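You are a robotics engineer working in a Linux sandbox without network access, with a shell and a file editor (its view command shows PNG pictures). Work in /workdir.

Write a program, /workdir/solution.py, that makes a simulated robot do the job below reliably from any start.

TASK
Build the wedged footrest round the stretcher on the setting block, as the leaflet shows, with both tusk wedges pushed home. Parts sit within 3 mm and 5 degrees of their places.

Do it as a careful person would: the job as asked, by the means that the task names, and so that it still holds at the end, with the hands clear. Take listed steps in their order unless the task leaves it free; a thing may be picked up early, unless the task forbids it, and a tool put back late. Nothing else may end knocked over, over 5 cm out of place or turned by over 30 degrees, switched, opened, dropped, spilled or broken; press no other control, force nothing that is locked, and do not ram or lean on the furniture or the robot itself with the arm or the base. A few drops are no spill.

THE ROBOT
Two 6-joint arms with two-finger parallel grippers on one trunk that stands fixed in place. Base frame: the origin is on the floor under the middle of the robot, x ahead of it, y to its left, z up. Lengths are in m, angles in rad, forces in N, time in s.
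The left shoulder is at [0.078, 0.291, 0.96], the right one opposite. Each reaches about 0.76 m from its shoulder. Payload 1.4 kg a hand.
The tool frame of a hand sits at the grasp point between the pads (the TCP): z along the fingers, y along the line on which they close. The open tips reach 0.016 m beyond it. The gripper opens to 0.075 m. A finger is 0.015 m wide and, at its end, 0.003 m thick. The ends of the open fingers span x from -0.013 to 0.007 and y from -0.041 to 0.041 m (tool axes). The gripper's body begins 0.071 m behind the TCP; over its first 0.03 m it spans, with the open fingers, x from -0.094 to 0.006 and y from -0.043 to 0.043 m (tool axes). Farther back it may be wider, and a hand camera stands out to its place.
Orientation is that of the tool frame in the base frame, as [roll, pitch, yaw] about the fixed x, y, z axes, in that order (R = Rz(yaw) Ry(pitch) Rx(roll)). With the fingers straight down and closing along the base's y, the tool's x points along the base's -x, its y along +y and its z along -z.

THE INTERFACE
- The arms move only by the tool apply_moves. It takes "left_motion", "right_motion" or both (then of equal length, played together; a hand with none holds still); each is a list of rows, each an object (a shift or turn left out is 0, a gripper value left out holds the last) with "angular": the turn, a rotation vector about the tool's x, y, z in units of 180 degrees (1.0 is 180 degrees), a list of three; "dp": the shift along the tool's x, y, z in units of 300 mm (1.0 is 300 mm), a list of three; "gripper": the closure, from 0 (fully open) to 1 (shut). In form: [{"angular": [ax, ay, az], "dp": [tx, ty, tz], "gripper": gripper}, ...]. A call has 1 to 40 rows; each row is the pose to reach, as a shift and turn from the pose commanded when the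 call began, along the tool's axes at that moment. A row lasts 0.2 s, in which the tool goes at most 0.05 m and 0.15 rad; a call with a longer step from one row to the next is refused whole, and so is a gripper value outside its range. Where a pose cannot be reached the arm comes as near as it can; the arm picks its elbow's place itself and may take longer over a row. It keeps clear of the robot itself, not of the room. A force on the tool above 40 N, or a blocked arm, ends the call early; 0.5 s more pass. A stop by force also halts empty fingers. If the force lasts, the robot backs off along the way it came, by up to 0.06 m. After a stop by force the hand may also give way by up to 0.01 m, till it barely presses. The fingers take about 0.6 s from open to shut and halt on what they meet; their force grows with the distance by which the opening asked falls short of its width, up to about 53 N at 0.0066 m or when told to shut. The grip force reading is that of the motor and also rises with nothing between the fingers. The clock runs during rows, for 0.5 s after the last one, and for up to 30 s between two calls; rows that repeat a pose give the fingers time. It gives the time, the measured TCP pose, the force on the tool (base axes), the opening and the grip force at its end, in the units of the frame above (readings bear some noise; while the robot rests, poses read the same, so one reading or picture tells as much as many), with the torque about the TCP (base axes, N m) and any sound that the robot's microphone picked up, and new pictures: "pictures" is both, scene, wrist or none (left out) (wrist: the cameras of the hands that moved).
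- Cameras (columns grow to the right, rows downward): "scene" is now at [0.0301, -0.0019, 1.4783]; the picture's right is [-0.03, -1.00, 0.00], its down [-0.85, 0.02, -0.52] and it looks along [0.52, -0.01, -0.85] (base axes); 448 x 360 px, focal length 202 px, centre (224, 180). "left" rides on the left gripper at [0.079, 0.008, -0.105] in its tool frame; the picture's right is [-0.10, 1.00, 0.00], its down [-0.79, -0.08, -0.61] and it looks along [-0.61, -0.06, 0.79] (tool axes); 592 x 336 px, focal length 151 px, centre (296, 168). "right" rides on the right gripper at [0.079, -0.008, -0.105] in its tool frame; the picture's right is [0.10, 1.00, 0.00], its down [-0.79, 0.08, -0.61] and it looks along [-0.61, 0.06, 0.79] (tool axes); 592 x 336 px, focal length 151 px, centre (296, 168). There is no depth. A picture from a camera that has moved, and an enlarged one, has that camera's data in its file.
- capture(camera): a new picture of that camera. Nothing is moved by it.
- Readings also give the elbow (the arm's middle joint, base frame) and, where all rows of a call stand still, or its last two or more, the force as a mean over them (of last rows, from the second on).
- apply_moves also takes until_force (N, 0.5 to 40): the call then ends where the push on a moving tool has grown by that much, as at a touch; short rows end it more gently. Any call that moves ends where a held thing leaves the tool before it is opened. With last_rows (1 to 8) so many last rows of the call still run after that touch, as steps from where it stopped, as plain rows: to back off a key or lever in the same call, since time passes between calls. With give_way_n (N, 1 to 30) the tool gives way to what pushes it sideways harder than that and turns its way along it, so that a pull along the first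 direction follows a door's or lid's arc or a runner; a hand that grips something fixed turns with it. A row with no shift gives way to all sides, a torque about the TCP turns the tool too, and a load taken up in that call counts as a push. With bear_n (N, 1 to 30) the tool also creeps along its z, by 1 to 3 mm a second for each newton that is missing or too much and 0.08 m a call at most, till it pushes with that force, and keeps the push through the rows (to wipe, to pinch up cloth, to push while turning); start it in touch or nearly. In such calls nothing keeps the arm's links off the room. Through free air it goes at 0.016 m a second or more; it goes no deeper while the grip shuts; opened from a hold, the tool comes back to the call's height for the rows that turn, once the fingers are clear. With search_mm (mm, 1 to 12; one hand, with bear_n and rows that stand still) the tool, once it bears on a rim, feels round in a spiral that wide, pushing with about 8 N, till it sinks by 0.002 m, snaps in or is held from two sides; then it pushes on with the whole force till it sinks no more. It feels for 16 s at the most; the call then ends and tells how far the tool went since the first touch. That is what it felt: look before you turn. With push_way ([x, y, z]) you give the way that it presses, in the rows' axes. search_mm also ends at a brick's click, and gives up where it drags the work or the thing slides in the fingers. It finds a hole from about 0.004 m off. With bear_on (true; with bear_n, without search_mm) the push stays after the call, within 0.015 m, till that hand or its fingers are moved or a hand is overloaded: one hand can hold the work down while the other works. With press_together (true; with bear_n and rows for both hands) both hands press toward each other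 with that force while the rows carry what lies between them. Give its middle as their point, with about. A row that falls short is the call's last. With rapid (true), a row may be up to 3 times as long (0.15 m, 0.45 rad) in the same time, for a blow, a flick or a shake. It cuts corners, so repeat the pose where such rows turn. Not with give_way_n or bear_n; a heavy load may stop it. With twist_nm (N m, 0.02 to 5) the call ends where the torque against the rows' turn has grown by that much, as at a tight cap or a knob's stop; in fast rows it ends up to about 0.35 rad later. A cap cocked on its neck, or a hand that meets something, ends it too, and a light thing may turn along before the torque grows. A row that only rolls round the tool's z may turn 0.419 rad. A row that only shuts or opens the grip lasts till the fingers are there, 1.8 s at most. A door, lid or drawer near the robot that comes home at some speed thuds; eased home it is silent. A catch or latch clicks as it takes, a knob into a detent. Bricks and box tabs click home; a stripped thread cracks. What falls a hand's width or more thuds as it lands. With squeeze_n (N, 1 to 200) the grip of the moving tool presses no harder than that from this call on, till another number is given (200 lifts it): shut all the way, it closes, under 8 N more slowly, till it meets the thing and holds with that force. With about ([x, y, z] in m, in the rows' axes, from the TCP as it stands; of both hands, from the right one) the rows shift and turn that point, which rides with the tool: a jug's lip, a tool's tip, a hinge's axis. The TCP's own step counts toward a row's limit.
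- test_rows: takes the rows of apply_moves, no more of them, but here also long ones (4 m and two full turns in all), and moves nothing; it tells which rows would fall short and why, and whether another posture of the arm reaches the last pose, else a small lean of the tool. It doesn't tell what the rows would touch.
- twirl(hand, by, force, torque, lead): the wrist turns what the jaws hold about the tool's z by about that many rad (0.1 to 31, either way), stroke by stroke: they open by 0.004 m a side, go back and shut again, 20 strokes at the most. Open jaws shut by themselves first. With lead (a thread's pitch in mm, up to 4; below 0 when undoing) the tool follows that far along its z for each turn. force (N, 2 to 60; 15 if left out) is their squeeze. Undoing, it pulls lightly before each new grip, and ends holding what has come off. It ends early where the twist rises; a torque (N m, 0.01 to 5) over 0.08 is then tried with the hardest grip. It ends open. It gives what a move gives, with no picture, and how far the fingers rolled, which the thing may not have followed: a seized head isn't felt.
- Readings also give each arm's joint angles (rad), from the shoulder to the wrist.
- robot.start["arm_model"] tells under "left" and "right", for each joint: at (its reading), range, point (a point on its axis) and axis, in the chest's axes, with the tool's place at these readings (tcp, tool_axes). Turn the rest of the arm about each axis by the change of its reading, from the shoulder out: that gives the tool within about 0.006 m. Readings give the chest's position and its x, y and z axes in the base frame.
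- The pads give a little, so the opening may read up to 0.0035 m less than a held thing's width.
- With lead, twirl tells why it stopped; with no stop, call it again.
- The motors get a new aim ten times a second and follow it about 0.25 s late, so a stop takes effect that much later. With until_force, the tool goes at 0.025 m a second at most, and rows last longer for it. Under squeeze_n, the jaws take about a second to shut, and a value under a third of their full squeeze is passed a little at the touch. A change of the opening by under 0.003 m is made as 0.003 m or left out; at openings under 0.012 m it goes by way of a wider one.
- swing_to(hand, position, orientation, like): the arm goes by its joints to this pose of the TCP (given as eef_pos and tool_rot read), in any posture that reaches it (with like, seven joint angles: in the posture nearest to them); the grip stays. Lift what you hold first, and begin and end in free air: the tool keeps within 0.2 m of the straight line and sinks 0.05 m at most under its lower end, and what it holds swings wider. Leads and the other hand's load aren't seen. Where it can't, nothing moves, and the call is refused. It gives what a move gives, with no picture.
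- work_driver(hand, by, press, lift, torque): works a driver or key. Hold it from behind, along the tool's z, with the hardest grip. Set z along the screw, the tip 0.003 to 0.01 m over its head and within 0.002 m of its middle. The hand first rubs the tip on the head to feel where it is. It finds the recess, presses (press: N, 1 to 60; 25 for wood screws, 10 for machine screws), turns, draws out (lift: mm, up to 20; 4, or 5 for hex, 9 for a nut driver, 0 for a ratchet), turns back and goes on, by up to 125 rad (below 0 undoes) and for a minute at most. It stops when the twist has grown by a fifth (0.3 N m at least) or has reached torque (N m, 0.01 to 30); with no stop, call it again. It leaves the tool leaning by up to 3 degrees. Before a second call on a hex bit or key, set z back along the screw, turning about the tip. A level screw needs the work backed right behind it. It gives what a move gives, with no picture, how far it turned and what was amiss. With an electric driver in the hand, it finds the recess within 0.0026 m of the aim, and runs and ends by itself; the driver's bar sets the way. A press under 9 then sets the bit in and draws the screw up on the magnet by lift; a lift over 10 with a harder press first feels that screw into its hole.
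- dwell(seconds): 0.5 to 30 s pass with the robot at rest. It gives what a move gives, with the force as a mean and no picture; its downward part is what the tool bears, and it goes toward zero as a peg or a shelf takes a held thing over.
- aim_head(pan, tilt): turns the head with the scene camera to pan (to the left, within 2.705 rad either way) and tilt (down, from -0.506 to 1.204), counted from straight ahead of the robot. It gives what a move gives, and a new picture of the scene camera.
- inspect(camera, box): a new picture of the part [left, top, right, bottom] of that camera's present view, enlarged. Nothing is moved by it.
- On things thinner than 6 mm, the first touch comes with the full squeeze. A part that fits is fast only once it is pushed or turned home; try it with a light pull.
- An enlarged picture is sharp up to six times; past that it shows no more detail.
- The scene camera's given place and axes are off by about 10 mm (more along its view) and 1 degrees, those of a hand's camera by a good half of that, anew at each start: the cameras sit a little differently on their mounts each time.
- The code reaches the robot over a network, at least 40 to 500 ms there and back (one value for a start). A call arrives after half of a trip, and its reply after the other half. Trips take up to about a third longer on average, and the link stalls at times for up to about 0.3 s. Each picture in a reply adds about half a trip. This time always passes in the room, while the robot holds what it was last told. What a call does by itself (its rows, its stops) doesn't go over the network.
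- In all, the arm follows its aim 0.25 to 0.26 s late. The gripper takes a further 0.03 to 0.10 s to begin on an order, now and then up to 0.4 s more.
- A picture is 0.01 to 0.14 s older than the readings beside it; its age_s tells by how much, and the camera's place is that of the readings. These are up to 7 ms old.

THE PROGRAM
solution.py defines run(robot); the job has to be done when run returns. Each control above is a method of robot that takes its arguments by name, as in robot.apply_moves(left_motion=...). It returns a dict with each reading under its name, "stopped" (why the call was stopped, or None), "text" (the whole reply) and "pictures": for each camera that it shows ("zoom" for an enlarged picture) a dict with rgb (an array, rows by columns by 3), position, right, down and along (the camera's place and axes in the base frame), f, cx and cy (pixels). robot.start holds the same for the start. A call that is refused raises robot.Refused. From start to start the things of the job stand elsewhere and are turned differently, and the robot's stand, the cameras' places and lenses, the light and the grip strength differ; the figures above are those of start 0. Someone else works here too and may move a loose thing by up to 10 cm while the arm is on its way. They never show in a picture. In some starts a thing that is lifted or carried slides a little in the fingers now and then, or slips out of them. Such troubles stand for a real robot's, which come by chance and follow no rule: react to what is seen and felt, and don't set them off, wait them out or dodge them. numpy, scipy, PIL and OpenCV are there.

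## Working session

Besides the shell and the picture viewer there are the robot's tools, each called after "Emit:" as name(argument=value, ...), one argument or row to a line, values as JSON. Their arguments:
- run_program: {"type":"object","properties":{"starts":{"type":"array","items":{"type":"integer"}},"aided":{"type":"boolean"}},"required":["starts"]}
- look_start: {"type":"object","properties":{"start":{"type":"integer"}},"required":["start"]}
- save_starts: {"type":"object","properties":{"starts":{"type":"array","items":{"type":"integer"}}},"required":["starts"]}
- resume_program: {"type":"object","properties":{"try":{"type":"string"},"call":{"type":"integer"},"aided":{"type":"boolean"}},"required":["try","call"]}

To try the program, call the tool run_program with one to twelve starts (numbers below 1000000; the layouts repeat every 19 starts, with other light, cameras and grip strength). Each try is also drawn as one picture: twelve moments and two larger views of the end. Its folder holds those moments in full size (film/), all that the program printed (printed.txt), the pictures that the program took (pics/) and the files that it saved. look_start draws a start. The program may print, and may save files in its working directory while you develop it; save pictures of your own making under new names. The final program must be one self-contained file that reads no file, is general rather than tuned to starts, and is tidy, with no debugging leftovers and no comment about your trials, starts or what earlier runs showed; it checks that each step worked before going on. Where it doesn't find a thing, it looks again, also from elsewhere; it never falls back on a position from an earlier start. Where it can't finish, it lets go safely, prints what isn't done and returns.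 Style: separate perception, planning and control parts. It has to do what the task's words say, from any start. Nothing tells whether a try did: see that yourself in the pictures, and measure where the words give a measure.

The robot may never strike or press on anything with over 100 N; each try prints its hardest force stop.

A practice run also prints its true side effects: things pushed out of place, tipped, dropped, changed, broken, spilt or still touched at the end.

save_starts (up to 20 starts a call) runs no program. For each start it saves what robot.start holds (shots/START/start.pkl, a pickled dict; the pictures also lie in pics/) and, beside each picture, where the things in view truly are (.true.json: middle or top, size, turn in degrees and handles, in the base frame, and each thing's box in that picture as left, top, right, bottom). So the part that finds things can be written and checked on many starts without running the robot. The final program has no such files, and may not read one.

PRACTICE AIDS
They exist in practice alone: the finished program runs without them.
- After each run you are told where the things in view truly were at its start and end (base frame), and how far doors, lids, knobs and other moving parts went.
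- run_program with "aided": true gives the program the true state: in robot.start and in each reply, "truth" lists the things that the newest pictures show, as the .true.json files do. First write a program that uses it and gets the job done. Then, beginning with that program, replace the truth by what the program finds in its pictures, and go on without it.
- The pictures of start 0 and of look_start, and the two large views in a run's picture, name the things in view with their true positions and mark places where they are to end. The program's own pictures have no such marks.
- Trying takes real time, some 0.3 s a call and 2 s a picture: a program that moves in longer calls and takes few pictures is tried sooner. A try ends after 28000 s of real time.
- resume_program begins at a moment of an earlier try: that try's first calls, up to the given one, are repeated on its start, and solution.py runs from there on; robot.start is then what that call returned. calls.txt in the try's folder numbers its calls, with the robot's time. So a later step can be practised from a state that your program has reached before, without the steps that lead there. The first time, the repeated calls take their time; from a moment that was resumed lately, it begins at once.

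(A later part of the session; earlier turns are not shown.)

```bash
cd /workdir; cat src/s_job.py; tail -n 60 runs/030_start135/dbg.txt | cut -c1-220
```

```text
# ======================================================================================
# Planning: the steps of the leaflet
# ======================================================================================

class Job:
    TRIES = 6

    def __init__(self, robot):
        self.rig, self.bench = Rig(robot), Bench()
        self.eyes, self.planner = Eyes(self.rig, self.bench), Planner(self.rig, self.bench)
        self.skills = Skills(self.rig, self.bench, self.eyes, self.planner)

    def prepare(self):
        bench = self.bench
        for arm in self.rig.arms:
            self.eyes.calibrate(arm)
        self.rig.travel({arm: [arm.angles_for(self.skills.resting_pose(arm))[0]] for arm in self.rig.arms})
        self.eyes.aim_head()
        bench.table = self.eyes.map_table()
        bench.leaflets = bench.table.find_leaflets()
        find_parts([bench.table], bench.missing(), bench.things())
        if bench.stretcher in bench.missing():
            raise Trouble("the stretcher is not to be seen")
        bench.table = self.eyes.level_head(bench.table)
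        if bench.stretcher.world[0, 1] < 0:
            bench.stretcher.local = bench.stretcher.local @ STRETCHER.symmetries[1]
        bench.block.attach(None)
        for arm in self.rig.arms:
            self.skills.orient(arm)
        self.put_in_order(bench.missing())

    def put_in_order(self, lost):
        """Seek the parts that are not where they were thought to be, and put right those that have tumbled."""
        bench, holder_place = self.bench, self.bench.holder.world
        for part in bench.parts:
            part.doubted = (part.doubted or part in lost) and part is not bench.stretcher
        for part in bench.parts:
            if part.doubted:
                self.skills.seek(part)
        if bench.holder_home is None or not bench.holder.is_near(holder_place, 12 * MM):
            bench.holder_home = bench.holder.world
        bench.table.mark_bare(bench.parts)
        for part in sorted((part for part in bench.parts if part.tumbled), key=lambda part: -part.world[2, 3]):
            self.tidy(part)

    def take_stock(self):
        """With both hands out of the way, see where everything is now."""
        bench = self.bench
        for arm in self.rig.arms:
            self.skills.give_up(arm)
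        bench.table = self.eyes.map_table()
        loose = [part for part in bench.parts if part.parent is None and not part.doubted]
        self.put_in_order(self.eyes.review(bench.table, loose))

    def tidy(self, part):
        """Bring a tumbled part back into the holder or on the table, the right way up."""
        self.uncover(part)
        if part.kind is part.kind.proper:
            if self.shift(part, lambda: True):
                return
        else:
            plan = self.planner.plan_righting(part)
            if plan:
                self.skills.stand_up(*plan)
                return
        raise NoWay(f"the fallen {part.name} can't be picked up")

    def shift(self, part, good):
        """Put a part down elsewhere, so that good() holds. Tells whether there was such a spot."""
        move = self.planner.plan_shift(part, good)
        if move:
            self.skills.pick(move)
            self.skills.deliver(move)
        return move is not None

    def uncover(self, part):
        """If a neighbour keeps the fingers from the part, put that neighbour elsewhere."""
        bench, planner, skin = self.bench, self.planner, apply(part.world, part.shape.skin)
        neighbours = [other for other in bench.parts if other.parent is None and other not in (part, bench.stretcher)]
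        for other in sorted(neighbours, key=lambda other: gaps(skin, [other], 0.2).min())[:3]:
            if planner.can_take(part):
                break
            if planner.can_take(part, [thing for thing in bench.things() if not thing.rides_on(other)]):
                self.shift(other, lambda: planner.stays_handy(other) and planner.can_take(part))

    def clear_site(self):
        bench, planner = self.bench, self.planner
        for part in (*bench.loose(RAIL), *bench.loose(TREAD), bench.holder):
            if planner.in_the_way(part) or not planner.stays_handy(part):
                self.uncover(part)
                if not self.shift(part, lambda: planner.stays_handy(part)) and planner.in_the_way(part):
                    if not self.shift(part, lambda: True):
                        raise NoWay(f"the {part.name} can't be got out of the way")

    def choose(self, seat):
        """The handiest move of a loose part to this seat. If there is none that is handy, a part is first laid better."""
        bench, planner, kind = self.bench, self.planner, seat[0]
        others = [other for other in SEATS if other[0] is kind and other != seat]
        parts = [part for part in bench.loose(kind) if part not in map(bench.occupant, others)]
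        later = [other for other in others if not bench.occupant(other)]
        moves = sorted(filter(None, (planner.plan_fitting(part, seat) for part in parts)), key=lambda move: move.cost)
        handy = [move for move in moves if not move.is_awkward()]
        if handy:
            return next((move for move in handy
                         if planner.can_serve([part for part in parts if part is not move.part], later)), handy[0])
        for part in parts:
            self.uncover(part)
            suits = functools.partial(planner.is_handy, part, seat)
            if suits() or self.shift(part, suits) or (part.parent and not moves and self.shift(part.parent, suits)):
                moves = list(filter(None, [planner.plan_fitting(part, seat)]))
                break
        if not moves:
            raise NoWay(f"there is no way to bring a {kind.name} to its place")
        return moves[0]

    def fit_legs(self):
        self.clear_site()
        places = {}
        for arm in self.rig.arms:
            seat = (LEG, -arm.sign, 0)
            leg = self.bench.occupant(seat)
            move = self.planner.plan_fitting(leg, seat) if leg else self.choose(seat)
            if move is None:
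                raise NoWay("the fingers do not get at a leg")
            places[arm] = move.place
            if leg:
                self.skills.grasp(move)
            else:
                self.skills.pick(move)
            self.skills.thread_leg(arm, move.place)
        self.skills.close_legs(places)

    def fit(self, seat, afresh):
        """Fill the seat. A part that sits there badly is pressed down or, to begin afresh, taken out and put in again."""
        bench, part = self.bench, self.bench.occupant(seat)
        if seat[0] is LEG:
            self.fit_legs()
            return
        move = self.choose(seat) if part is None else afresh and self.planner.plan_fitting(part, seat)
        if move:
            self.skills.pick(move)
            self.skills.insert(move)
        if not bench.is_done(seat) or (seat[0] is WEDGE and bench.height_in(seat) > 1.2 * MM):
            self.skills.press(seat, *self.planner.plan_press(seat))

    def build(self):
        self.prepare()
        self.carry_on()

    def carry_on(self):
        """Fill the seats in their order. After a trouble, take stock and try again, if need be with narrower margins."""
        failures, cautions, troubled = dict.fromkeys(SEATS, 0), dict.fromkeys(SEATS, 1.0), False
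        while self.bench.open_seats() and max(failures.values()) < self.TRIES:
            seat = self.bench.open_seats()[0]
            self.planner.caution = cautions[seat]
            try:
                if troubled:
                    self.take_stock()
                troubled = False
                self.fit(seat, failures[seat] % 2 == 1)
                if not self.bench.is_done(seat):
                    raise Trouble(f"a {seat[0].name} does not sit in its place")
            except Trouble as trouble:
                print("Trouble:", trouble)
                failures[seat], troubled = failures[seat] + 1, True
                if isinstance(trouble, NoWay):
                    cautions[seat] = max(0.65 * cautions[seat], 0.3)

    def finish(self):
        for arm in self.rig.arms:
            self.skills.give_up(arm)
        left = [seat[0].name for seat in self.bench.open_seats()]
        print("Not done. Parts not in their places: " + ", ".join(left) if left else "The footrest is built.")


def run(robot):
    job = Job(robot)
    try:
        job.build()
    except Trouble as trouble:
        print("Trouble:", trouble)
    finally:
        job.finish()
[300] opening 0.0284 [0.0283]
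[301]   move r err[-0.4 -0.4 -5.5 -0.4  0.2  0.1] lag[ 0.3  0.3  3.3  0.3 -0.1 -0.1]
[302]   move r err[ 0.3  0.6 -2.4 -0.4  0.2  0.1] lag[ 0.1 -0.1  4.7  0.5 -0.2 -0.1]
[313] map None
[313] found s(401,106,-89) p(292,95,-89) t(390,524,5) t(390,524,5)
[313] plan peg [292.  74. 766.] ('right', array([ 2., -3., 21.]), 'tilt', 29, 'yaw', 31, 1, 'lean', 0, 1, 'drop', 0) (0.7s)
[315] look r hand[ 0.2 -0.1  0.1 -0.   0.  -0. ] str:1.00/40 peg:1.00/173 leg:0.97/151 rai:0.97/78 tre:1.00/57 leg:0.99/59 rai:0.98/162 tre:1.00/57 peg:1.00/13 peg:1.00/14 peg:1.00/15 peg:0.91/16 wed:1.00/13 |   (1.1s)
[316]   move r err[ 0.2  0.6  2.8 -0.1 -0.2  0.1] lag[-0.1 -0.3 -1.7  0.1  0.1 -0. ]
[318] look r hand[-0.4  0.1  0.2  0.   0.   0.1] str:0.92/74 peg:1.00/345 leg:1.00/65 rai:1.00/1 tre:0.92/85 leg:0.97/28 rai:1.00/48 tre:0.92/85 peg:1.00/19 peg:1.00/49 peg:1.00/55 peg:0.99/55 wed:1.00/6 |   (2.2s)
[319]   move r err[-0.5  0.9  1.   0.3  0.   0.2] lag[ 0.2 -0.9 -2.3 -0.1  0.1 -0.1]
Trouble: the arm fell short of its aim
[320] >> take_stock
[320] >> retire left
[320] >> retire right
[321] opening 0.0284 [0.0283]
[322]   move r err[-0.6 -1.6 -6.7 -0.4  0.2  0.1] lag[ 0.3  0.9  4.   0.3 -0.1 -0.1]
[323]   move r err[ 1.3  0.  -2.7 -0.5  0.2 -0.1] lag[-0.4  0.9  5.6  0.5 -0.2 -0. ]
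[334] map None
[334] found s(401,106,-89) p(292,95,-89) t(390,524,5) t(390,524,5)
[334] plan peg [292.  74. 766.] ('right', array([ 2., -3., 21.]), 'tilt', 29, 'yaw', 30, 1, 'lean', 0, 1, 'drop', 0) (0.6s)
[336] look r hand[-0.1  0.   0.4 -0.  -0.   0. ] str:0.97/42 peg:1.00/171 leg:0.96/154 rai:0.96/77 tre:1.00/53 leg:1.00/60 rai:0.98/171 tre:1.00/53 peg:1.00/13 peg:1.00/14 peg:1.00/14 peg:1.00/18 wed:1.00/16 |   (1.0s)
[337]   move r err[ 0.4  1.3  2.6  0.4 -0.2  0.1] lag[-0.2 -0.8 -1.6 -0.2  0.1 -0.1]
[339] look r hand[ 0.3 -0.2  0.1  0.   0.1 -0. ] str:1.00/75 peg:1.00/342 leg:1.00/66 tre:0.99/86 leg:1.00/29 rai:1.00/50 tre:0.99/86 peg:1.00/19 peg:1.00/47 peg:1.00/54 peg:0.99/58 wed:1.00/5 |   (2.6s)
[340]   move r err[ 0.2 -1.2  0.3 -0.   0.1  0.1] lag[-0.3 -0.  -1.8 -0.2  0.1 -0.1]
Trouble: the arm fell short of its aim
[341] >> take_stock
[341] >> retire left
[341] >> retire right
[342] opening 0.0284 [0.0283]
[343]   move r err[-1.2 -1.3 -7.5 -0.5  0.4  0.1] lag[ 0.7  0.8  4.5  0.3 -0.2 -0.1]
[344]   move r err[ 0.3  0.7 -2.  -0.2  0.1 -0.1] lag[ 0.5  0.3  5.7  0.4 -0.2 -0. ]
[355] map None
[355] found s(400,106,-89) p(292,95,-89) t(390,524,5) t(390,524,5)
[355] plan peg [292.  74. 766.] ('right', array([ 2., -3., 21.]), 'tilt', 29, 'yaw', 31, 1, 'lean', 0, 1, 'drop', 0) (0.7s)
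[357] look r hand[-0.8  0.4  0.3  0.   0.1  0.1] str:0.98/42 peg:1.00/172 leg:0.95/156 rai:0.97/76 tre:1.00/51 leg:0.97/59 rai:0.97/172 tre:1.00/51 peg:1.00/13 peg:1.00/14 peg:1.00/16 peg:1.00/17 wed:0.95/15 |   (1.1s)
[358]   move r err[ 0.9  1.6  2.6  0.2  0.1 -0. ] lag[-0.5 -1.  -1.6 -0.1 -0.   0. ]
[360] look r hand[-0.2 -0.1 -0.   0.   0.   0. ] str:1.00/76 peg:1.00/343 leg:1.00/65 rai:1.00/1 tre:0.83/87 leg:0.94/28 rai:1.00/49 tre:0.83/87 peg:1.00/18 peg:1.00/48 peg:1.00/54 peg:0.98/57 wed:1.00/5 |   (2.3s)
[361]   move r err[-0.7  0.6  1.3  0.1 -0.2 -0. ] lag[-0.1 -1.3 -2.4 -0.1  0.1  0. ]
Trouble: the arm fell short of its aim
[362] >> take_stock
[362] >> retire left
[362] >> retire right
[363] opening 0.0284 [0.0283]
[364]   move r err[-1.  -1.5 -6.1 -0.8  0.6 -0.1] lag[ 0.6  0.9  3.7  0.5 -0.4  0.1]
[365]   move r err[-0.2  0.  -3.8 -0.5  0.4 -0. ] lag[ 0.7  0.9  5.9  0.7 -0.6  0.1]
[376] map None
[376] found s(400,106,-89) p(292,95,-89) t(390,524,5) t(390,524,5)
[376] plan peg [292.  74. 766.] ('right', array([ 2., -3., 21.]), 'tilt', 29, 'yaw', 30, 1, 'lean', 0, 1, 'drop', 0) (0.7s)
[378] look r hand[-0.3  0.  -0.  -0.1  0.   0. ] str:0.97/43 peg:1.00/173 leg:0.95/154 rai:0.99/75 tre:1.00/55 leg:0.97/59 rai:0.98/165 tre:1.00/55 peg:1.00/14 peg:1.00/14 peg:1.00/15 peg:1.00/17 wed:1.00/15 |   (1.2s)
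[379]   move r err[ 0.5  0.3  3.   0.3  0.2 -0.1] lag[-0.3 -0.2 -1.8 -0.2 -0.1  0.1]
[381] look r hand[ 0.5 -0.3 -0.  -0.  -0.  -0. ] str:1.00/72 peg:1.00/342 leg:1.00/66 tre:0.88/88 leg:1.00/29 rai:1.00/48 tre:0.88/88 peg:1.00/18 peg:1.00/50 peg:1.00/54 peg:1.00/55 wed:1.00/6 |   (2.6s)
[382]   move r err[ 0.2  0.2  1.5  0.1 -0.2  0. ] lag[-0.4 -0.3 -2.7 -0.3 -0.   0. ]
Trouble: the arm fell short of its aim
[383] >> retire left
[383] >> retire right
[384] opening 0.0284 [0.0283]
[385]   move r err[-1.5 -2.3 -7.4 -0.5  0.3  0.1] lag[ 0.9  1.4  4.4  0.3 -0.2 -0.1]
[386]   move r err[-0.2  0.3 -2.2 -0.2  0.2 -0.1] lag[ 1.   1.2  5.7  0.4 -0.4 -0. ]
Not done. Parts not in their places: peg, peg, peg, peg, tread, tread
END 388 1054
```

```bash
cd /workdir; ls runs/030_start135 | head -30; cat dev/rec.py; cat dev/ld.py; grep -n -E '^ *(3(19|20|21)) ' runs/030_start135/calls.txt | cut -c1-600; cat src/k_kin.py
```

```text
calls.txt
dbg.txt
film
film.png
log.pkl
looks.pkl
map_0015.jpg
map_0292.jpg
map_0313.jpg
map_0334.jpg
map_0355.jpg
map_0376.jpg
ov_0017.jpg
ov_0019.jpg
ov_0022.jpg
ov_0024.jpg
ov_0028.jpg
ov_0030c.jpg
ov_0032.jpg
ov_0034.jpg
ov_0041.jpg
ov_0043.jpg
ov_0045.jpg
ov_0055.jpg
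ov_0057.jpg
ov_0059.jpg
ov_0065.jpg
ov_0067.jpg
ov_0070.jpg
ov_0075.jpg


import pickle as _pickle, time as _time, zlib as _zlib
np.set_printoptions(precision=4, suppress=True, linewidth=170)
class Rec:
    """dev only: records every call"""
    def __init__(s, robot):
        s.r=robot; s.start=robot.start; s.Refused=robot.Refused; s.log=[]; s.tag={}; s.note('start',{},robot.start)
    def note(s,name,kw,r):
        d={k:v for k,v in r.items() if k!='pictures'}
        d['pictures']={c:{k:(cv2.imencode('.png',np.ascontiguousarray(v[...,:3]))[1] if k=='rgb' else v) for k,v in p.items()} for c,p in (r.get('pictures') or {}).items()}
        s.log.append(dict(name=name,kw=kw,r=d,tag=dict(getattr(s,'tag',{}))))
    def __getattr__(s,name):
        f=getattr(s.r,name)
        def call(**kw):
            r=f(**kw); s.note(name,kw,r); return r
        return call
    def save(s): _pickle.dump(s.log,open('log.pkl','wb'))
exec(open('/workdir/dev/t17.py').read().split("if __name__")[0])
def loadlog(run):
    L=pickle.load(open(f'/workdir/runs/{run}/log.pkl','rb')); return L
def dec(p): return dict(p,rgb=cv2.imdecode(p['rgb'],1))
def load(run,n):
    L=loadlog(run); st=dict(L[0]['r']); st['pictures']={k:dec(p) for k,p in st['pictures'].items()}
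    _G['rec']=F=Fake(st); J=Job(F); b=J.bench
    S=[s for s in pickle.load(open(f'/workdir/runs/{run}/states.pkl','rb')) if s['n']<=n][-1]
    fr=[*b.parts,*[a.hand for a in J.rig.arms]]
    for p,(l,i) in zip(b.parts,S['parts']): p.local,p.parent=l,None if i is None else fr[i]
    b.block.parent=None; b.block.local,b.holder_home=S['block'],S['home']; b.table=FakeTable(S['block']); b.table.bare=S['bare'].astype(float)
    b.leaflets=[Frame(l,Shape(grain=100).add_solid(k/MM),name='leaflet') for l,k in S['leaflets']]; J.eyes.head.local=S['head']
    for a,d in zip(J.rig.arms,S['arms']):
        a.state,a.covariance,a.opening,a.rest,a.rest_place=d['state'],d['covariance'],d['opening'],d['rest'],d['rest_place']; a.camera.local=d['mount']; a.sense(d['reading']); a.command=a.reading
    def put(m): print('   SHIFT',m.part.name,m.arm.side,'lean',round(np.linalg.norm(difference(m.take,m.grip)[3:])/DEG),np.round(m.way_out[-1]*1e3),_six(difference(m.goal,m.part.world))[[0,1,5]]); m.part.local,m.part.parent=m.place,m.base
    J.skills.pick=lambda m:None; J.skills.deliver=put; J.L=L
    return J
def relook(run,n,snap=None):
    """replay the look that ended at call n"""
    J=load(run,max(n,pickle.load(open(f'/workdir/runs/{run}/states.pkl','rb'))[0]['n'])); b=J.bench; fr=[*b.parts,*[a.hand for a in J.rig.arms]]
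    S=snap or [s for s in pickle.load(open(f'/workdir/runs/{run}/snaps.pkl','rb')) if s['n']<n][-1]
    for p,(l,i) in zip(b.parts,S['parts']): p.local,p.parent=l,None if i is None else fr[i]
    J.eyes.head.local=S['head']
    for a,d in zip(J.rig.arms,S['arms']):
        a.state,a.covariance,a.opening,a.rest,a.rest_place=d['state'],d['covariance'],d['opening'],d['rest'],d['rest_place']; a.camera.local=d['mount']; a.sense(d['reading']); a.held=None if d['held'] is None else b.parts[d['held']]
    it=iter(J.L[S['n']+1:]); J.eyes.samples['scene']=dec(J.L[6]['r']['pictures']['scene']) if 'scene' in J.L[6]['r']['pictures'] else J.eyes.samples['scene']
    J.eyes.enlarge=lambda *a:dec(next(it)['r']['pictures']['zoom'])
    arm=J.rig.arms[S['arm']=='right']
    J.go=lambda:J.eyes.look(arm,S['focus'],S['close'],{b.parts[i]:v for i,v in S['doubts'].items()},**S['k'])
    return J
319:319 650.3 s apply_moves
320:320 651.4 s apply_moves
321:321 653.0 s apply_moves


# ======================================================================================
# Control: the arms' kinematics
# ======================================================================================

def axis_turns(axis, angles):
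    """Turns about the x, y or z axis (0, 1, 2), as 4 by 4 poses, for an array of angles."""
    angles = np.asarray(angles, float)
    first, second = (axis + 1) % 3, (axis + 2) % 3
    result = np.tile(np.eye(4), angles.shape + (1, 1))
    result[..., first, first] = result[..., second, second] = np.cos(angles)
    result[..., second, first], result[..., first, second] = np.sin(angles), -np.sin(angles)
    return result


class Chain:
    """One arm: it swings about the vertical, bends three times in that plane, then leans and rolls the hand."""

    AXES = (2, 1, 1, 1, 0, 2)
    READINGS = [0, 1, 3, 4, 5, 6]

    def __init__(self, start, side):
        model = start["arm_model"][side]
        points, axes = (np.array(model[key])[self.READINGS] for key in ("point", "axis"))
        tool = pose(model["tcp"], squared(np.array(model["tool_axes"]).T))
        wrist = points[5] + axes[5] * ((points[4] - points[5]) @ axes[5])
        foot = np.r_[points[0, :2], points[1, 2]]
        chest = pose(start["chest position"], squared(np.array(start["chest axes"]).T))
        self.base = chest @ pose(foot)
        lengths = np.linalg.norm(np.diff([foot, *points[1:4], wrist], axis=0), axis=1)
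        self.links = [pose(lengths[0] * X), *(pose(length * Z) for length in lengths[1:]), np.eye(4),
                      pose(-apply(inverse(tool), wrist))]
        self.lengths = lengths
        self.ranges = np.tile([-np.inf, np.inf], (6, 1))
        self.start_tool = chest @ tool
        angles, _ = self.solve(self.start_tool)
        own_axes = self.joint_axes(angles)[1] @ chest[:3, :3]
        self.signs = np.sign((own_axes * axes).sum(axis=1))
        self.zeros = angles - self.signs * np.array(model["at"])[self.READINGS]
        self.ranges = np.sort(self.zeros[:, None] + self.signs[:, None] * np.array(model["range"])[self.READINGS])

    def frames(self, angles):
        """The frames at the six joints and of the tool, for one set of angles or an array of them."""
        angles, frame, result = np.asarray(angles, float), self.base, []
        for joint, (axis, link) in enumerate(zip(self.AXES, self.links)):
            result.append(frame @ axis_turns(axis, angles[..., joint]))
            frame = result[-1] @ link
        return np.stack(result + [frame], axis=-3)

    def tool(self, angles):
        return self.frames(angles)[..., 6, :, :]

    def joint_axes(self, angles):
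        frames = self.frames(angles)
        axes = np.stack([frames[..., joint, :3, axis] for joint, axis in enumerate(self.AXES)], axis=-2)
        return frames[..., :6, :3, 3], axes, frames[..., 6, :, :]

    def jacobian(self, angles):
        points, axes, tool = self.joint_axes(angles)
        return np.vstack([np.cross(axes, tool[:3, 3] - points).T, axes.T])

    def room(self, angles):
        """How far (rad) the angles are from the nearest limit or from a straight elbow."""
        limits = np.minimum(angles - self.ranges[:, 0], self.ranges[:, 1] - angles).min(axis=-1)
        return np.minimum(limits, angles[..., 2] / 2)

    def solve(self, tools):
        """The angles for these tool poses, and their room; below 0 is out of reach."""
        hand = inverse(self.base) @ tools @ inverse(self.links[5])
        wrist, along = hand[..., :3, 3], hand[..., :3, 2]
        offset, upper, fore, last = self.lengths
        swing = np.arctan2(wrist[..., 1], wrist[..., 0])
        outward = along[..., 0] * np.cos(swing) + along[..., 1] * np.sin(swing)
        sideways = along[..., 1] * np.cos(swing) - along[..., 0] * np.sin(swing)
        pitch = np.arctan2(outward, along[..., 2]) % (2 * np.pi)
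        out = np.hypot(wrist[..., 0], wrist[..., 1]) - offset - last * np.sin(pitch)
        up = wrist[..., 2] - last * np.cos(pitch)
        cosine = (out ** 2 + up ** 2 - upper ** 2 - fore ** 2) / (2 * upper * fore)
        elbow = np.arccos(np.clip(cosine, -1, 0.997))
        shoulder = np.arctan2(out, up) - np.arctan2(fore * np.sin(elbow), upper + fore * np.cos(elbow))
        lean = -np.arcsin(np.clip(sideways, -1, 1))
        rest = np.swapaxes(axis_turns(2, swing) @ axis_turns(1, pitch) @ axis_turns(0, lean), -1, -2) @ hand
        roll = np.arctan2(rest[..., 1, 0], rest[..., 0, 0])
        angles = np.stack([swing, shoulder, elbow, pitch - shoulder - elbow, lean, roll], axis=-1)
        return angles, np.where(cosine > 1, 1 - cosine, self.room(angles))

    def from_reading(self, reading):
        return self.zeros + self.signs * np.array(reading)[self.READINGS]
```

```bash
cd /workdir; cat src/p_plan.py
```

```text
# ======================================================================================
# Planning: grips and ways
# ======================================================================================

PAD = 8 * MM
TRAVEL_HEIGHT = 0.905
TAKE_LEANS = np.array([0, 6, -6, 12, -12, 18, -18, 24, -24]) * DEG
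LEG_RUN = 60 * MM
BACK_OFF = 70 * MM
LEG_WAY = Shape(grain=50).add_box((-10, 74), (-68, 68), (-70, 60))


def grips_of(kind):
    """All the tool's poses on a part of this kind, in the part's axes, and how far off the best hold each is."""
    yaw = 0 if kind.across is Y else np.pi / 2
    grips = [pose(hold, hand_turn(yaw + flip, tilt)) @ pose(-PAD * Z) for hold in kind.holds
             for flip in ([0, np.pi] if kind.turns == 1 else [0]) for tilt in np.arange(-90, 91, 10) * DEG]
    grips = np.array(grips)
    return grips, np.linalg.norm((grips @ pose(PAD * Z))[:, :3, 3] - kind.holds[0], axis=1)


def fill_in(corners, stride=12 * MM):
    """The poses along straight ways from corner to corner."""
    poses = list(corners[:1])
    for start, end in zip(corners, corners[1:]):
        poses += between(start, end, int(np.linalg.norm(end[:3, 3] - start[:3, 3]) / stride) + 1)
    return np.array(poses)


class Move:
    """How a part gets to a goal: by which arm and grip, and by which shifts it leaves its place.

    For the arm to reach so far, the hand may have to lean about the part's long axis: then take differs
    from grip (both are in the part's axes), or the part arrives turned by lean.
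    """

    def __init__(self, part, arm, goal, take=None, grip=None, way_out=None, lean=0 * X, cost=0.0):
        self.part, self.arm, self.goal, self.take, self.grip = part, arm, goal, take, grip
        self.way_out, self.lean, self.cost = way_out, lean, cost
        self.base, self.place, self.seat, self.gates, self.drop, self.aside = None, goal, None, (), 0.0, 0 * X

    def into(self, base, seat=None, drop=0.0, aside=0 * X):
        """The goal is a drop over a seat on the stretcher or over a hole in the peg holder, not on the table.

        The part comes down to its first gate so far aside.
        """
        self.base, self.seat, self.drop, self.aside, self.cost = base, seat, drop, aside, self.cost + 100 * drop
        self.place = shifted(inverse(base.world) @ self.goal, -drop * Z)
        self.gates = self.part.kind.gates if seat else [13 * MM]
        return self

    def is_awkward(self):
        return np.linalg.norm(self.lean) > 7 * DEG or abs(self.grip[0, 3]) > 90 * MM or self.drop > 6 * MM


class Planner:
    def __init__(self, rig, bench):
        self.rig, self.bench, self.caution = rig, bench, 1.0

    @property
    def least_room(self):
        return 0.08 * self.caution

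    @contextlib.contextmanager
    def cautious(self, factor):
        """Plan with all margins so many times as wide."""
        self.caution *= factor
        yield
        self.caution /= factor

    def hand_gap(self, arm, angles, opening, things):
        """For each set of angles, how much room the arm has beyond a margin that grows away from the fingertips."""
        frames = arm.frames(angles)
        hand = np.vstack([PALM.skin, apply(arm.camera.local, CAMERA.skin),
                          *(shape.skin + sign * opening / 2 * Y for sign, shape in FINGERS.items())])
        links = [apply(frames[:, index], link.shape.skin) for index, link in enumerate(arm.links, 1)]
        points = np.concatenate([apply(frames[:, 6], hand), *links[1:]], axis=1)
        margins = np.full(points.shape[1], 12 * MM)
        margins[:len(hand)] = 1.2 * MM + 0.04 * (16 * MM - hand[:, 2])
        room = np.minimum(gaps(points, things), points[..., 2] - TABLE) - margins * self.caution
        return np.minimum(room.min(axis=1), self.body_gap(arm, angles, hand[len(PALM.skin)::3]))

    def body_gap(self, arm, angles, points):
        """How far points of the hand stay from the trunk and the upper arm, as the robot itself reckons it."""
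        frames = arm.chain.frames(angles)
        local = apply(np.linalg.inv(frames[:, 1]) @ frames[:, 6], points)
        from_arm = np.linalg.norm(local - np.clip(local[..., 2:], 0, arm.chain.lengths[1]) * Z, axis=-1) - 55 * MM
        return np.minimum(gaps(apply(frames[:, 6], points), [self.rig.trunk]), from_arm).min(axis=1)

    def climb(self, arm, tool, shifts, top=TRAVEL_HEIGHT):
        """The tool's corners through the shifts and then up to the top, drawn in as far as the arm needs."""
        corners = [tool] + [shifted(tool, shift) for shift in shifts]
        inward = unit((arm.chain.base[:3, 3] - tool[:3, 3]) * (1, 1, 0))
        up = max(top - corners[-1][2, 3], 20 * MM) * Z
        tops = np.array([shifted(corners[-1], up + pull * inward) for pull in np.arange(0, 0.1, 0.01)])
        return corners + [tops[np.argmax(arm.angles_for(tops)[1] > self.least_room)]]

    def is_clear(self, arm, corners, opening, things):
        angles, room = arm.angles_for(fill_in(corners))
        return room.min() > self.least_room and self.hand_gap(arm, angles, opening, things).min() > 0

    def ways_out(self, part, things):
        """The shifts by which the part can leave its place: straight up, or first aside."""
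        load = np.vstack([apply(other.world, other.shape.skin) for other in self.bench.with_riders(part)])
        things = [thing for thing in things if not thing.rides_on(part) and thing is not part.parent]
        needed = min(3 * MM, gaps(load, things).min() - 0.5 * MM)
        height = (30 if part.parent is None else 40) * MM * Z

        def room(shifts):
            return gaps(load + shifts[:, None], things, 12 * MM).min(axis=1)

        rises = np.outer(np.arange(0, 100, 8) * MM, Z)
        if room(rises).min() > needed:
            return [[height]]
        ways = []
        for angle in np.arange(16) * np.pi / 8:
            for aside in np.outer(np.arange(15, 240, 15) * MM, rotation(angle * Z) @ part.world[:3, 0]) + 4 * MM * Z:
                if room(aside[None])[0] < needed:
                    break
                above = room(aside + rises)
                if above.min() > needed and above[4:].min() > 8 * MM:
                    ways.append([4 * MM * Z, aside, aside + height])
                    break
        return sorted(ways, key=lambda way: np.linalg.norm(way[-1]))

    def plan(self, part, goal, way_in, arms=None, things=None, leans=(0,), stays=False):
        """The handiest move of the part to the goal pose among the things, or None. One that stays is not lifted."""
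        kind, start, count = part.kind, part.world, len(part.kind.symmetries)
        things = self.bench.things() if things is None else things
        others = [thing for thing in things if not thing.rides_on(part)]
        grips, off_centre = grips_of(kind)
        take_leans = TAKE_LEANS if kind in (RAIL, TREAD) else (0,)
        options = []
        for arm in arms or self.rig.arms:
            takes, take_costs = self.stances(arm, start, kind, grips, take_leans, 30 * MM)
            gives, give_costs = self.stances(arm, goal, kind, grips, leans, way_in[-1][2])
            sight = gaps((grips @ arm.camera.local)[:, :3, 3], [Frame(np.eye(4), kind.shape)])
            blinded = np.where(sight < 18 * MM, np.inf, 50 * (40 * MM - sight))
            totals = take_costs.min(axis=1) + give_costs.min(axis=1) + off_centre * 25 + blinded
            options += [(totals[index], arm, grips[index], takes[index], take_costs[index], gives[index], give_costs[index])
                        for index in np.flatnonzero(np.isfinite(totals))]
        ways_out = self.ways_out(part, things) if options and not stays else [[30 * MM * Z]]

        def handy(arm, tools, costs, opening, obstacles):
            ranked = np.argsort(costs)[:min(14, np.isfinite(costs).sum())]
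            return ranked[self.hand_gap(arm, arm.angles_for(tools[ranked])[0], opening, obstacles) > 0]

        best, least = None, np.inf
        for total, arm, grip, takes, take_costs, gives, give_costs in sorted(options, key=lambda option: option[0]):
            if total > least - 0.05 or not ways_out:
                break
            take_options = handy(arm, takes, take_costs, kind.opening, things)
            give = next((index for index in (handy(arm, gives, give_costs, kind.width + 6 * MM, others) if len(take_options) else ())
                         if self.is_clear(arm, self.climb(arm, gives[index], way_in), kind.width, others)
                         and self.is_clear(arm, self.climb(arm, gives[index], [20 * MM * Z]), kind.width + 6 * MM, others)),
                        None)
            take, way_out = next(((index, way) for index in (() if give is None else take_options)
                                  if self.is_clear(arm, self.climb(arm, takes[index], [30 * MM * Z]), kind.opening, things)
                                  for way in ways_out
                                  if self.is_clear(arm, self.climb(arm, takes[index], way), kind.width, others)), (None, None))
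            cost = np.inf if take is None else total + take_costs[take] - take_costs.min() + give_costs[give] - give_costs.min()
            if cost < least:
                own, other = kind.symmetries[take % count], kind.symmetries[give % count]
                best, least = Move(part, arm, goal @ other @ inverse(own), inverse(start) @ takes[take], own @ grip,
                                   way_out, leans[give // count] * goal[:3, 0], cost), cost
        return best

    def stances(self, arm, place, kind, grips, leans, rise):
        """For each grip, the tool's poses on a part at this place, and how awkward each is for the arm."""
        places = [turned_about(place, place[:3, 3], lean * place[:3, 0]) @ kind.symmetries for lean in leans]
        tools = np.concatenate(places) @ grips[:, None]
        room = np.minimum(arm.angles_for(tools)[1], arm.angles_for(pose(rise * Z) @ tools)[1])
        tilt = np.arctan2(-tools[..., 2, 0], -tools[..., 2, 2])
        costs = np.abs(tilt - 10 * DEG) + 4 * np.maximum(0.4 - room, 0) + 25 * np.repeat(np.abs(leans), len(kind.symmetries))
        costs += 20 * np.maximum(TRUNK.high[0] + 25 * MM - (tools @ arm.camera.local)[..., 0, 3], 0)
        return tools, np.where((room > self.least_room) & (np.abs(tilt) < 75 * DEG), costs, np.inf)

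    def plan_fitting(self, part, seat, things=None):
        """The move that brings a part to the seat or, if it is a leg, before its tenon."""
        kind, stretcher = part.kind, self.bench.stretcher
        goal = stretcher.world @ place_of(*seat)
        if kind is LEG:
            outward = LEG_RUN * goal[:3, 0]
            way_in, stays = [outward, outward + 30 * MM * Z], part is self.bench.occupant(seat)
            move = self.plan(part, goal, way_in, [self.rig.arms[seat[1] > 0]], things, stays=stays)
            return move and move.into(stretcher, seat)
        leans = np.array([0, 2, 4, 6, 9]) * DEG if kind in (RAIL, TREAD) else (0,)
        aside = 11 * MM * goal[:3, 0] * (kind is WEDGE)
        for drop in kind.drops:
            above = (kind.gates[0] - drop + 12 * MM) * Z
            move = self.plan(part, shifted(goal, drop * Z), [above, above + aside], things=things, leans=leans)
            if move:
                return move.into(stretcher, seat, drop, aside)
        return None

    def plan_press(self, seat):
        """The arm, and its tool's pose on the part, with which the shut fingertips best push it down into its seat."""
        bench, kind, place = self.bench, seat[0], place_of(*seat)
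        part, alongs = bench.occupant(seat), {WEDGE: (2, 5), PEG: (0,)}.get(kind, (0, -40, 40, -80, 80))
        points = apply(place, [(along * MM, 0, kind.shape.high[2]) for along in alongs])
        points = apply(bench.stretcher.world, points + bench.stray_of(seat, points))
        yaws = yaw_of(bench.stretcher.world) + np.arange(0, 360, 15) * DEG
        stances = list(itertools.product(points, yaws, np.arange(-10, 51, 10) * DEG))
        tools = np.array([pose(point, hand_turn(yaw, tilt)) @ pose(-16 * MM * Z) for point, yaw, tilt in stances])
        costs = np.array([abs(tilt) - 100 * point[2] for point, _, tilt in stances])
        others, options = [thing for thing in bench.things() if thing is not part], []
        for arm in self.rig.arms:
            room = np.minimum(*(arm.angles_for(pose(height * Z) @ tools)[1] for height in (-0.06, 0.04)))
            options += [(cost + 4 * max(0.4 - spare, 0), arm, tool)
                        for cost, tool, spare in zip(costs, tools, room) if spare > self.least_room]
        for _, arm, tool in sorted(options, key=lambda option: option[0]):
            if self.is_clear(arm, self.climb(arm, shifted(tool, -bench.height_in(seat) * Z), [30 * MM * Z]), 3 * MM, others):
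                return arm, inverse(part.world) @ tool
        raise NoWay(f"the fingertips do not get at the {part.name}")

    def is_handy(self, part, seat):
        move = self.plan_fitting(part, seat)
        return move is not None and not move.is_awkward()

    def to_come(self, kinds):
        """The parts of these kinds as they will stand in the footrest."""
        return [Frame(place_of(*seat), seat[0].shape, self.bench.stretcher) for seat in SEATS if seat[0] in kinds]

    def site(self):
        """The room that the legs need to slide on."""
        return [Frame(place_of(LEG, end), LEG_WAY, self.bench.stretcher) for end in SIGNS]

    def can_serve(self, parts, seats):
        """Whether the parts can be shared out so that one can be brought to each seat."""
        possible = functools.cache(lambda part, seat: self.plan_fitting(part, seat) is not None)
        return any(all(map(possible, order, seats)) for order in itertools.permutations(parts))

    def can_take(self, part, things=None):
        leans = TAKE_LEANS if part.kind in (RAIL, TREAD) else (0,)
        return self.plan(part, part.world, [30 * MM * Z], things=things, leans=leans) is not None

    def stays_handy(self, part):
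        """Whether the part, or what it holds, can still be taken when the footrest has grown beside it."""
        bench = self.bench
        if part.kind is LEG:
            return self.can_serve(bench.loose(LEG), bench.open_seats(LEG))
        things = [thing for thing in bench.things() if thing not in bench.loose(LEG)]
        if part.kind is not HOLDER:
            return self.can_take(part, things + self.to_come((LEG, WEDGE, RAIL, TREAD)))
        return all(self.can_take(rider, things + self.to_come([LEG] if rider.kind is WEDGE else [LEG, WEDGE, RAIL]))
                   for rider in bench.with_riders(part) if rider is not part)

    def in_the_way(self, part):
        return gaps(apply(part.world, part.shape.skin), self.site()).min() < 7 * MM

    def free_spots(self, part):
        """Where the part can be left, the nearest first: each a pose and the frame in which it is given.

        Pegs and wedges go into the holder, other parts on the bare table, clear of all things and of the
        site. The peg holder is no part of the footrest, so it gets only as far as a nudge.
        """
        bench, nudge = self.bench, part.kind is HOLDER
        if part.kind in IN_HOLDER:
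            return [(place, bench.holder) for place in bench.free_sockets(part)]
        start = bench.holder_home if nudge else part.world
        reach, pitch, turns = (38 * MM, 6 * MM, np.arange(-20, 21, 4)) if nudge else (0.6, 25 * MM, np.arange(-90, 90, 15))
        shifts = np.arange(-(reach // pitch), reach // pitch + 1) * pitch
        steps = np.array([step for step in itertools.product(shifts, shifts, turns * DEG) if np.hypot(*step[:2]) < reach])
        steps = steps[np.argsort(np.hypot(steps[:, 0], steps[:, 1]) + 0.06 * np.abs(steps[:, 2]))]
        spots = axis_turns(2, steps[:, 2] + yaw_of(start))
        spots[:, :3, 3] = np.c_[start[:2, 3] + steps[:, :2], np.full(len(steps), part.kind.lies_at)]
        outline = np.unique(np.round(part.shape.skin * (1, 1, 0) / (10 * MM)), axis=0, return_index=True)[1]
        points, table = apply(spots, part.shape.skin[outline]), bench.table
        cells = np.clip(np.round(table.cells(points)).astype(int), 0, (len(table.YS) - 1, len(table.XS) - 1))
        on_table = nudge | (table.bare[cells[..., 1], cells[..., 0]].min(axis=1) > 15 * MM)
        spots, points = spots[on_table], points[on_table]
        others = [thing for thing in bench.things() if not thing.rides_on(part)] + self.site()
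        others += [] if nudge else self.to_come([TREAD])
        clear = gaps(points, others).min(axis=1) if len(spots) else np.zeros(0)
        margins = (12 * MM, 8 * MM, 4 * MM) if nudge else (30 * MM, 15 * MM)
        return [(spot, None) for least in margins for spot in spots[clear > least]]

    def plan_shift(self, part, good):
        """A move of the part to a free spot, for which good() holds when the part lies there, best with room to spare."""
        tried, moves, apart = [], [], {HOLDER: 12, PEG: 1, WEDGE: 1}.get(part.kind, 45) * MM
        for spot, base in self.free_spots(part) if self.can_take(part) else ():
            ends = apply(spot, part.shape.box_corners())
            if any(np.abs(ends - other).max() < apart for other in tried):
                continue
            tried.append(ends)
            with part.imagined(spot, base):
                suits, goal = good(), part.world
            move = suits and self.plan(part, goal, [30 * MM * Z])
            if move:
                with part.imagined(spot, base), self.cautious(1.5):
                    move.cost += 0.1 * len(moves) + (0 if good() else 1.5)
                moves.append(move.into(base) if base else move)
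            if len(tried) > 120 or any(move.cost < 1.2 + 0.4 * len(moves) for move in moves):
                break
        return min(moves, key=lambda move: move.cost, default=None)

    def plan_deposit(self, arm, part, grip, spots):
        """A move that leaves the part at the first of the spots that the arm gets to with this grip, or None."""
        others = [thing for thing in self.bench.things() if not thing.rides_on(part)]
        goals = np.array([Frame(spot, parent=base).world for spot, base in spots]).reshape(-1, 1, 4, 4) @ part.kind.symmetries
        tools = pose(2 * MM * Z * part.tumbled) @ goals @ grip
        for spot, turn in np.argwhere(arm.angles_for(tools)[1] > 1.5 * self.least_room)[:300]:
            if self.is_clear(arm, self.climb(arm, tools[spot, turn], [30 * MM * Z]), part.kind.width + 8 * MM, others):
                move, base = Move(part, arm, goals[spot, turn]), spots[spot][1]
                return move.into(base) if base else move
        return None

    def plan_return(self, arm):
        """A move that leaves the held part where it came from or at another free spot, with the grip as it is."""
        part, origin = arm.held, arm.origin
        with part.imagined(origin.local, origin.parent):
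            spots = self.free_spots(part)
            if abs(part.world[2, 3] - part.kind.lies_at) < 0.1 * MM and not self.in_the_way(part):
                spots.insert(0, (part.world, None))
        for factor in (1, 0.6, 0.2):
            with self.cautious(factor):
                move = self.plan_deposit(arm, part, inverse(part.local), spots)
            if move:
                return move
        raise NoWay(f"there is no spot to put the {part.name} down")

    def plan_meeting(self, giver, part, take):
        """Where the giver best holds out a fallen part, and a grip by which the other hand can then stand it up."""
        taker, proper, random = self.rig.other(giver), part.kind.proper, np.random.default_rng(0)
        others = [thing for thing in self.bench.things() if thing is not part]
        tools = np.array([pose(point, turn) for point, turn in zip(
            random.uniform((0.33, -0.08, 0.98), (0.5, 0.08, 1.08), (3000, 3)), Rotation.random(3000, random).as_matrix())])
        angles, room = giver.angles_for(tools)
        room = np.minimum(room, giver.angles_for(tools @ pose(-BACK_OFF * Z))[1])
        chosen = np.flatnonzero(room > 3 * self.least_room)
        chosen = chosen[self.hand_gap(giver, angles[chosen], part.kind.width, others) > 20 * MM]
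        grips, off_centre = grips_of(proper)
        costs = np.repeat(25 * off_centre + np.abs(np.arctan2(-grips[:, 2, 0], -grips[:, 2, 2]) - 10 * DEG), len(proper.symmetries))
        grips = (proper.symmetries @ grips[:, None]).reshape(-1, 4, 4)
        stand_in = Part(proper, part.world @ inverse(part.kind.axes))
        spots = self.free_spots(stand_in)
        stand_in.local, stand_in.parent = inverse(take) @ inverse(part.kind.axes), giver.hand
        for grip in grips[np.argsort(costs)[:150]]:
            ways = (tools[chosen] @ stand_in.local @ grip)[:, None] @ np.array([pose(-back * Z) for back in (0, 0.03, BACK_OFF)])
            reaches, spare = taker.angles_for(ways)
            spare = np.minimum(spare.min(axis=1), room[chosen])
            for index in np.argsort(-spare)[:min(3, (spare > 3 * self.least_room).sum())]:
                with giver.imagined(angles[chosen[index]]), self.cautious(2):
                    gap = self.hand_gap(taker, reaches[index], proper.opening, [*others, *giver.all_parts(), stand_in]).min()
                if gap > 0:
                    with part.imagined(NOWHERE, None), self.cautious(1.2):
                        if self.plan_deposit(taker, stand_in, grip, spots):
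                            return tools[chosen[index]], grip
                    break
        return None

    def plan_righting(self, part):
        """The move that lifts a fallen part, the tool's pose in which it is held out, and the other hand's grip."""
        moves = filter(None, (self.plan(part, part.world, [30 * MM * Z], [arm]) for arm in self.rig.arms))
        for move in sorted(moves, key=lambda move: move.cost):
            meeting = self.plan_meeting(move.arm, part, move.take)
            if meeting:
                return move, *meeting
        return None

    def lookouts(self, points, count):
        """Arms and tool poses from which their cameras see the points best, each adding to those before it."""
        things, random, options = self.bench.things(), np.random.default_rng(0), []
        for arm in self.rig.arms:
            draws = random.uniform((0.25, -0.1, 0.92, -2, -0.3, -0.6), (0.65, 0.5, 1.0, 2, 0.3, 0), (700, 6))
            tools = np.array([pose((x, arm.sign * y, z), rotation(lean * Y) @ hand_turn(yaw, tilt))
                              for x, y, z, yaw, tilt, lean in draws])
            angles, room = arm.angles_for(tools)
            for index in np.flatnonzero(room > 3 * self.least_room)[:100]:
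                camera = tools[index] @ arm.camera.local
                right, down, depth = apply(inverse(camera), points).T
                hidden = np.any([hidden_by(thing, camera[:3, 3], points) for thing in things], axis=0)
                seen = (np.abs(right) < 1.5 * depth) & (-depth < down) & (down < 0) & (depth < 0.4) & ~hidden
                if self.hand_gap(arm, angles[[index]], FULL_OPENING, things)[0] > 15 * MM:
                    options.append((arm, tools[index], seen / np.hypot(np.hypot(right, down), depth)))
        weights = np.ones(len(points))
        for _ in range(count):
            arm, tool, seen = max(options, key=lambda option: weights @ option[2])
            weights[seen > 0] *= 0.2
            yield arm, tool

    def route(self, arm, tool, opening):
        """Joint angles that lead the arm, with what it holds, to the tool pose."""
        end, room = arm.angles_for(tool)
        if room < 0:
            raise NoWay(f"the {arm.side} arm does not reach that far")
        held = self.bench.with_riders(arm.hand)
        things = [thing for thing in self.bench.things() if thing not in held] + self.rig.other(arm).all_parts()
        load = [apply(inverse(arm.hand.world) @ part.world, part.shape.skin[::3]) for part in held]

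        def slack(vias):
            corners = [arm.angles, *vias, end]
            angles = np.vstack([np.linspace(a, b, int(np.abs(b - a).max() / 0.06) + 2) for a, b in zip(corners, corners[1:])])
            tools = arm.frames(angles)[:, 6]
            free = self.hand_gap(arm, angles, opening, things)
            for skin in load:
                points = apply(tools, skin)
                free = np.minimum(free, np.minimum(gaps(points, [*things, self.rig.trunk]), points[..., 2] - TABLE).min(axis=1))
            way = np.r_[0, np.cumsum(np.linalg.norm(np.diff(tools[:, :3, 3], axis=0), axis=1))]
            wanted = np.minimum(np.minimum(free[0] + 0.1 * way, free[-1] + 0.1 * (way[-1] - way)) - 3 * MM, 18 * MM)
            return (free - wanted).min(), (free - min(free[0], free[-1], 3 * MM)).min()

        random, best = np.random.default_rng(0), (-np.inf, None)
        ends = arm.frames(np.array([arm.angles, end]))[:, 6]
        for attempt in range(150):
            vias = []
            if attempt:
                shifts = random.uniform((-0.12, -0.06, 0), (0.03, 0.06, 0.14), (2, 3)) * min(1, 0.3 + attempt / 15)
                vias, room = arm.angles_for(np.array([shifted(*pair) for pair in zip(ends, shifts)]))
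                if room.min() < self.least_room:
                    continue
            spare, least = slack(vias)
            if spare >= 0:
                return [*vias, end]
            if least >= -1 * MM and spare > best[0]:
                best = spare, [*vias, end]
        if best[1] is None:
            raise NoWay(f"no free way for the {arm.side} arm")
        return best[1]
```

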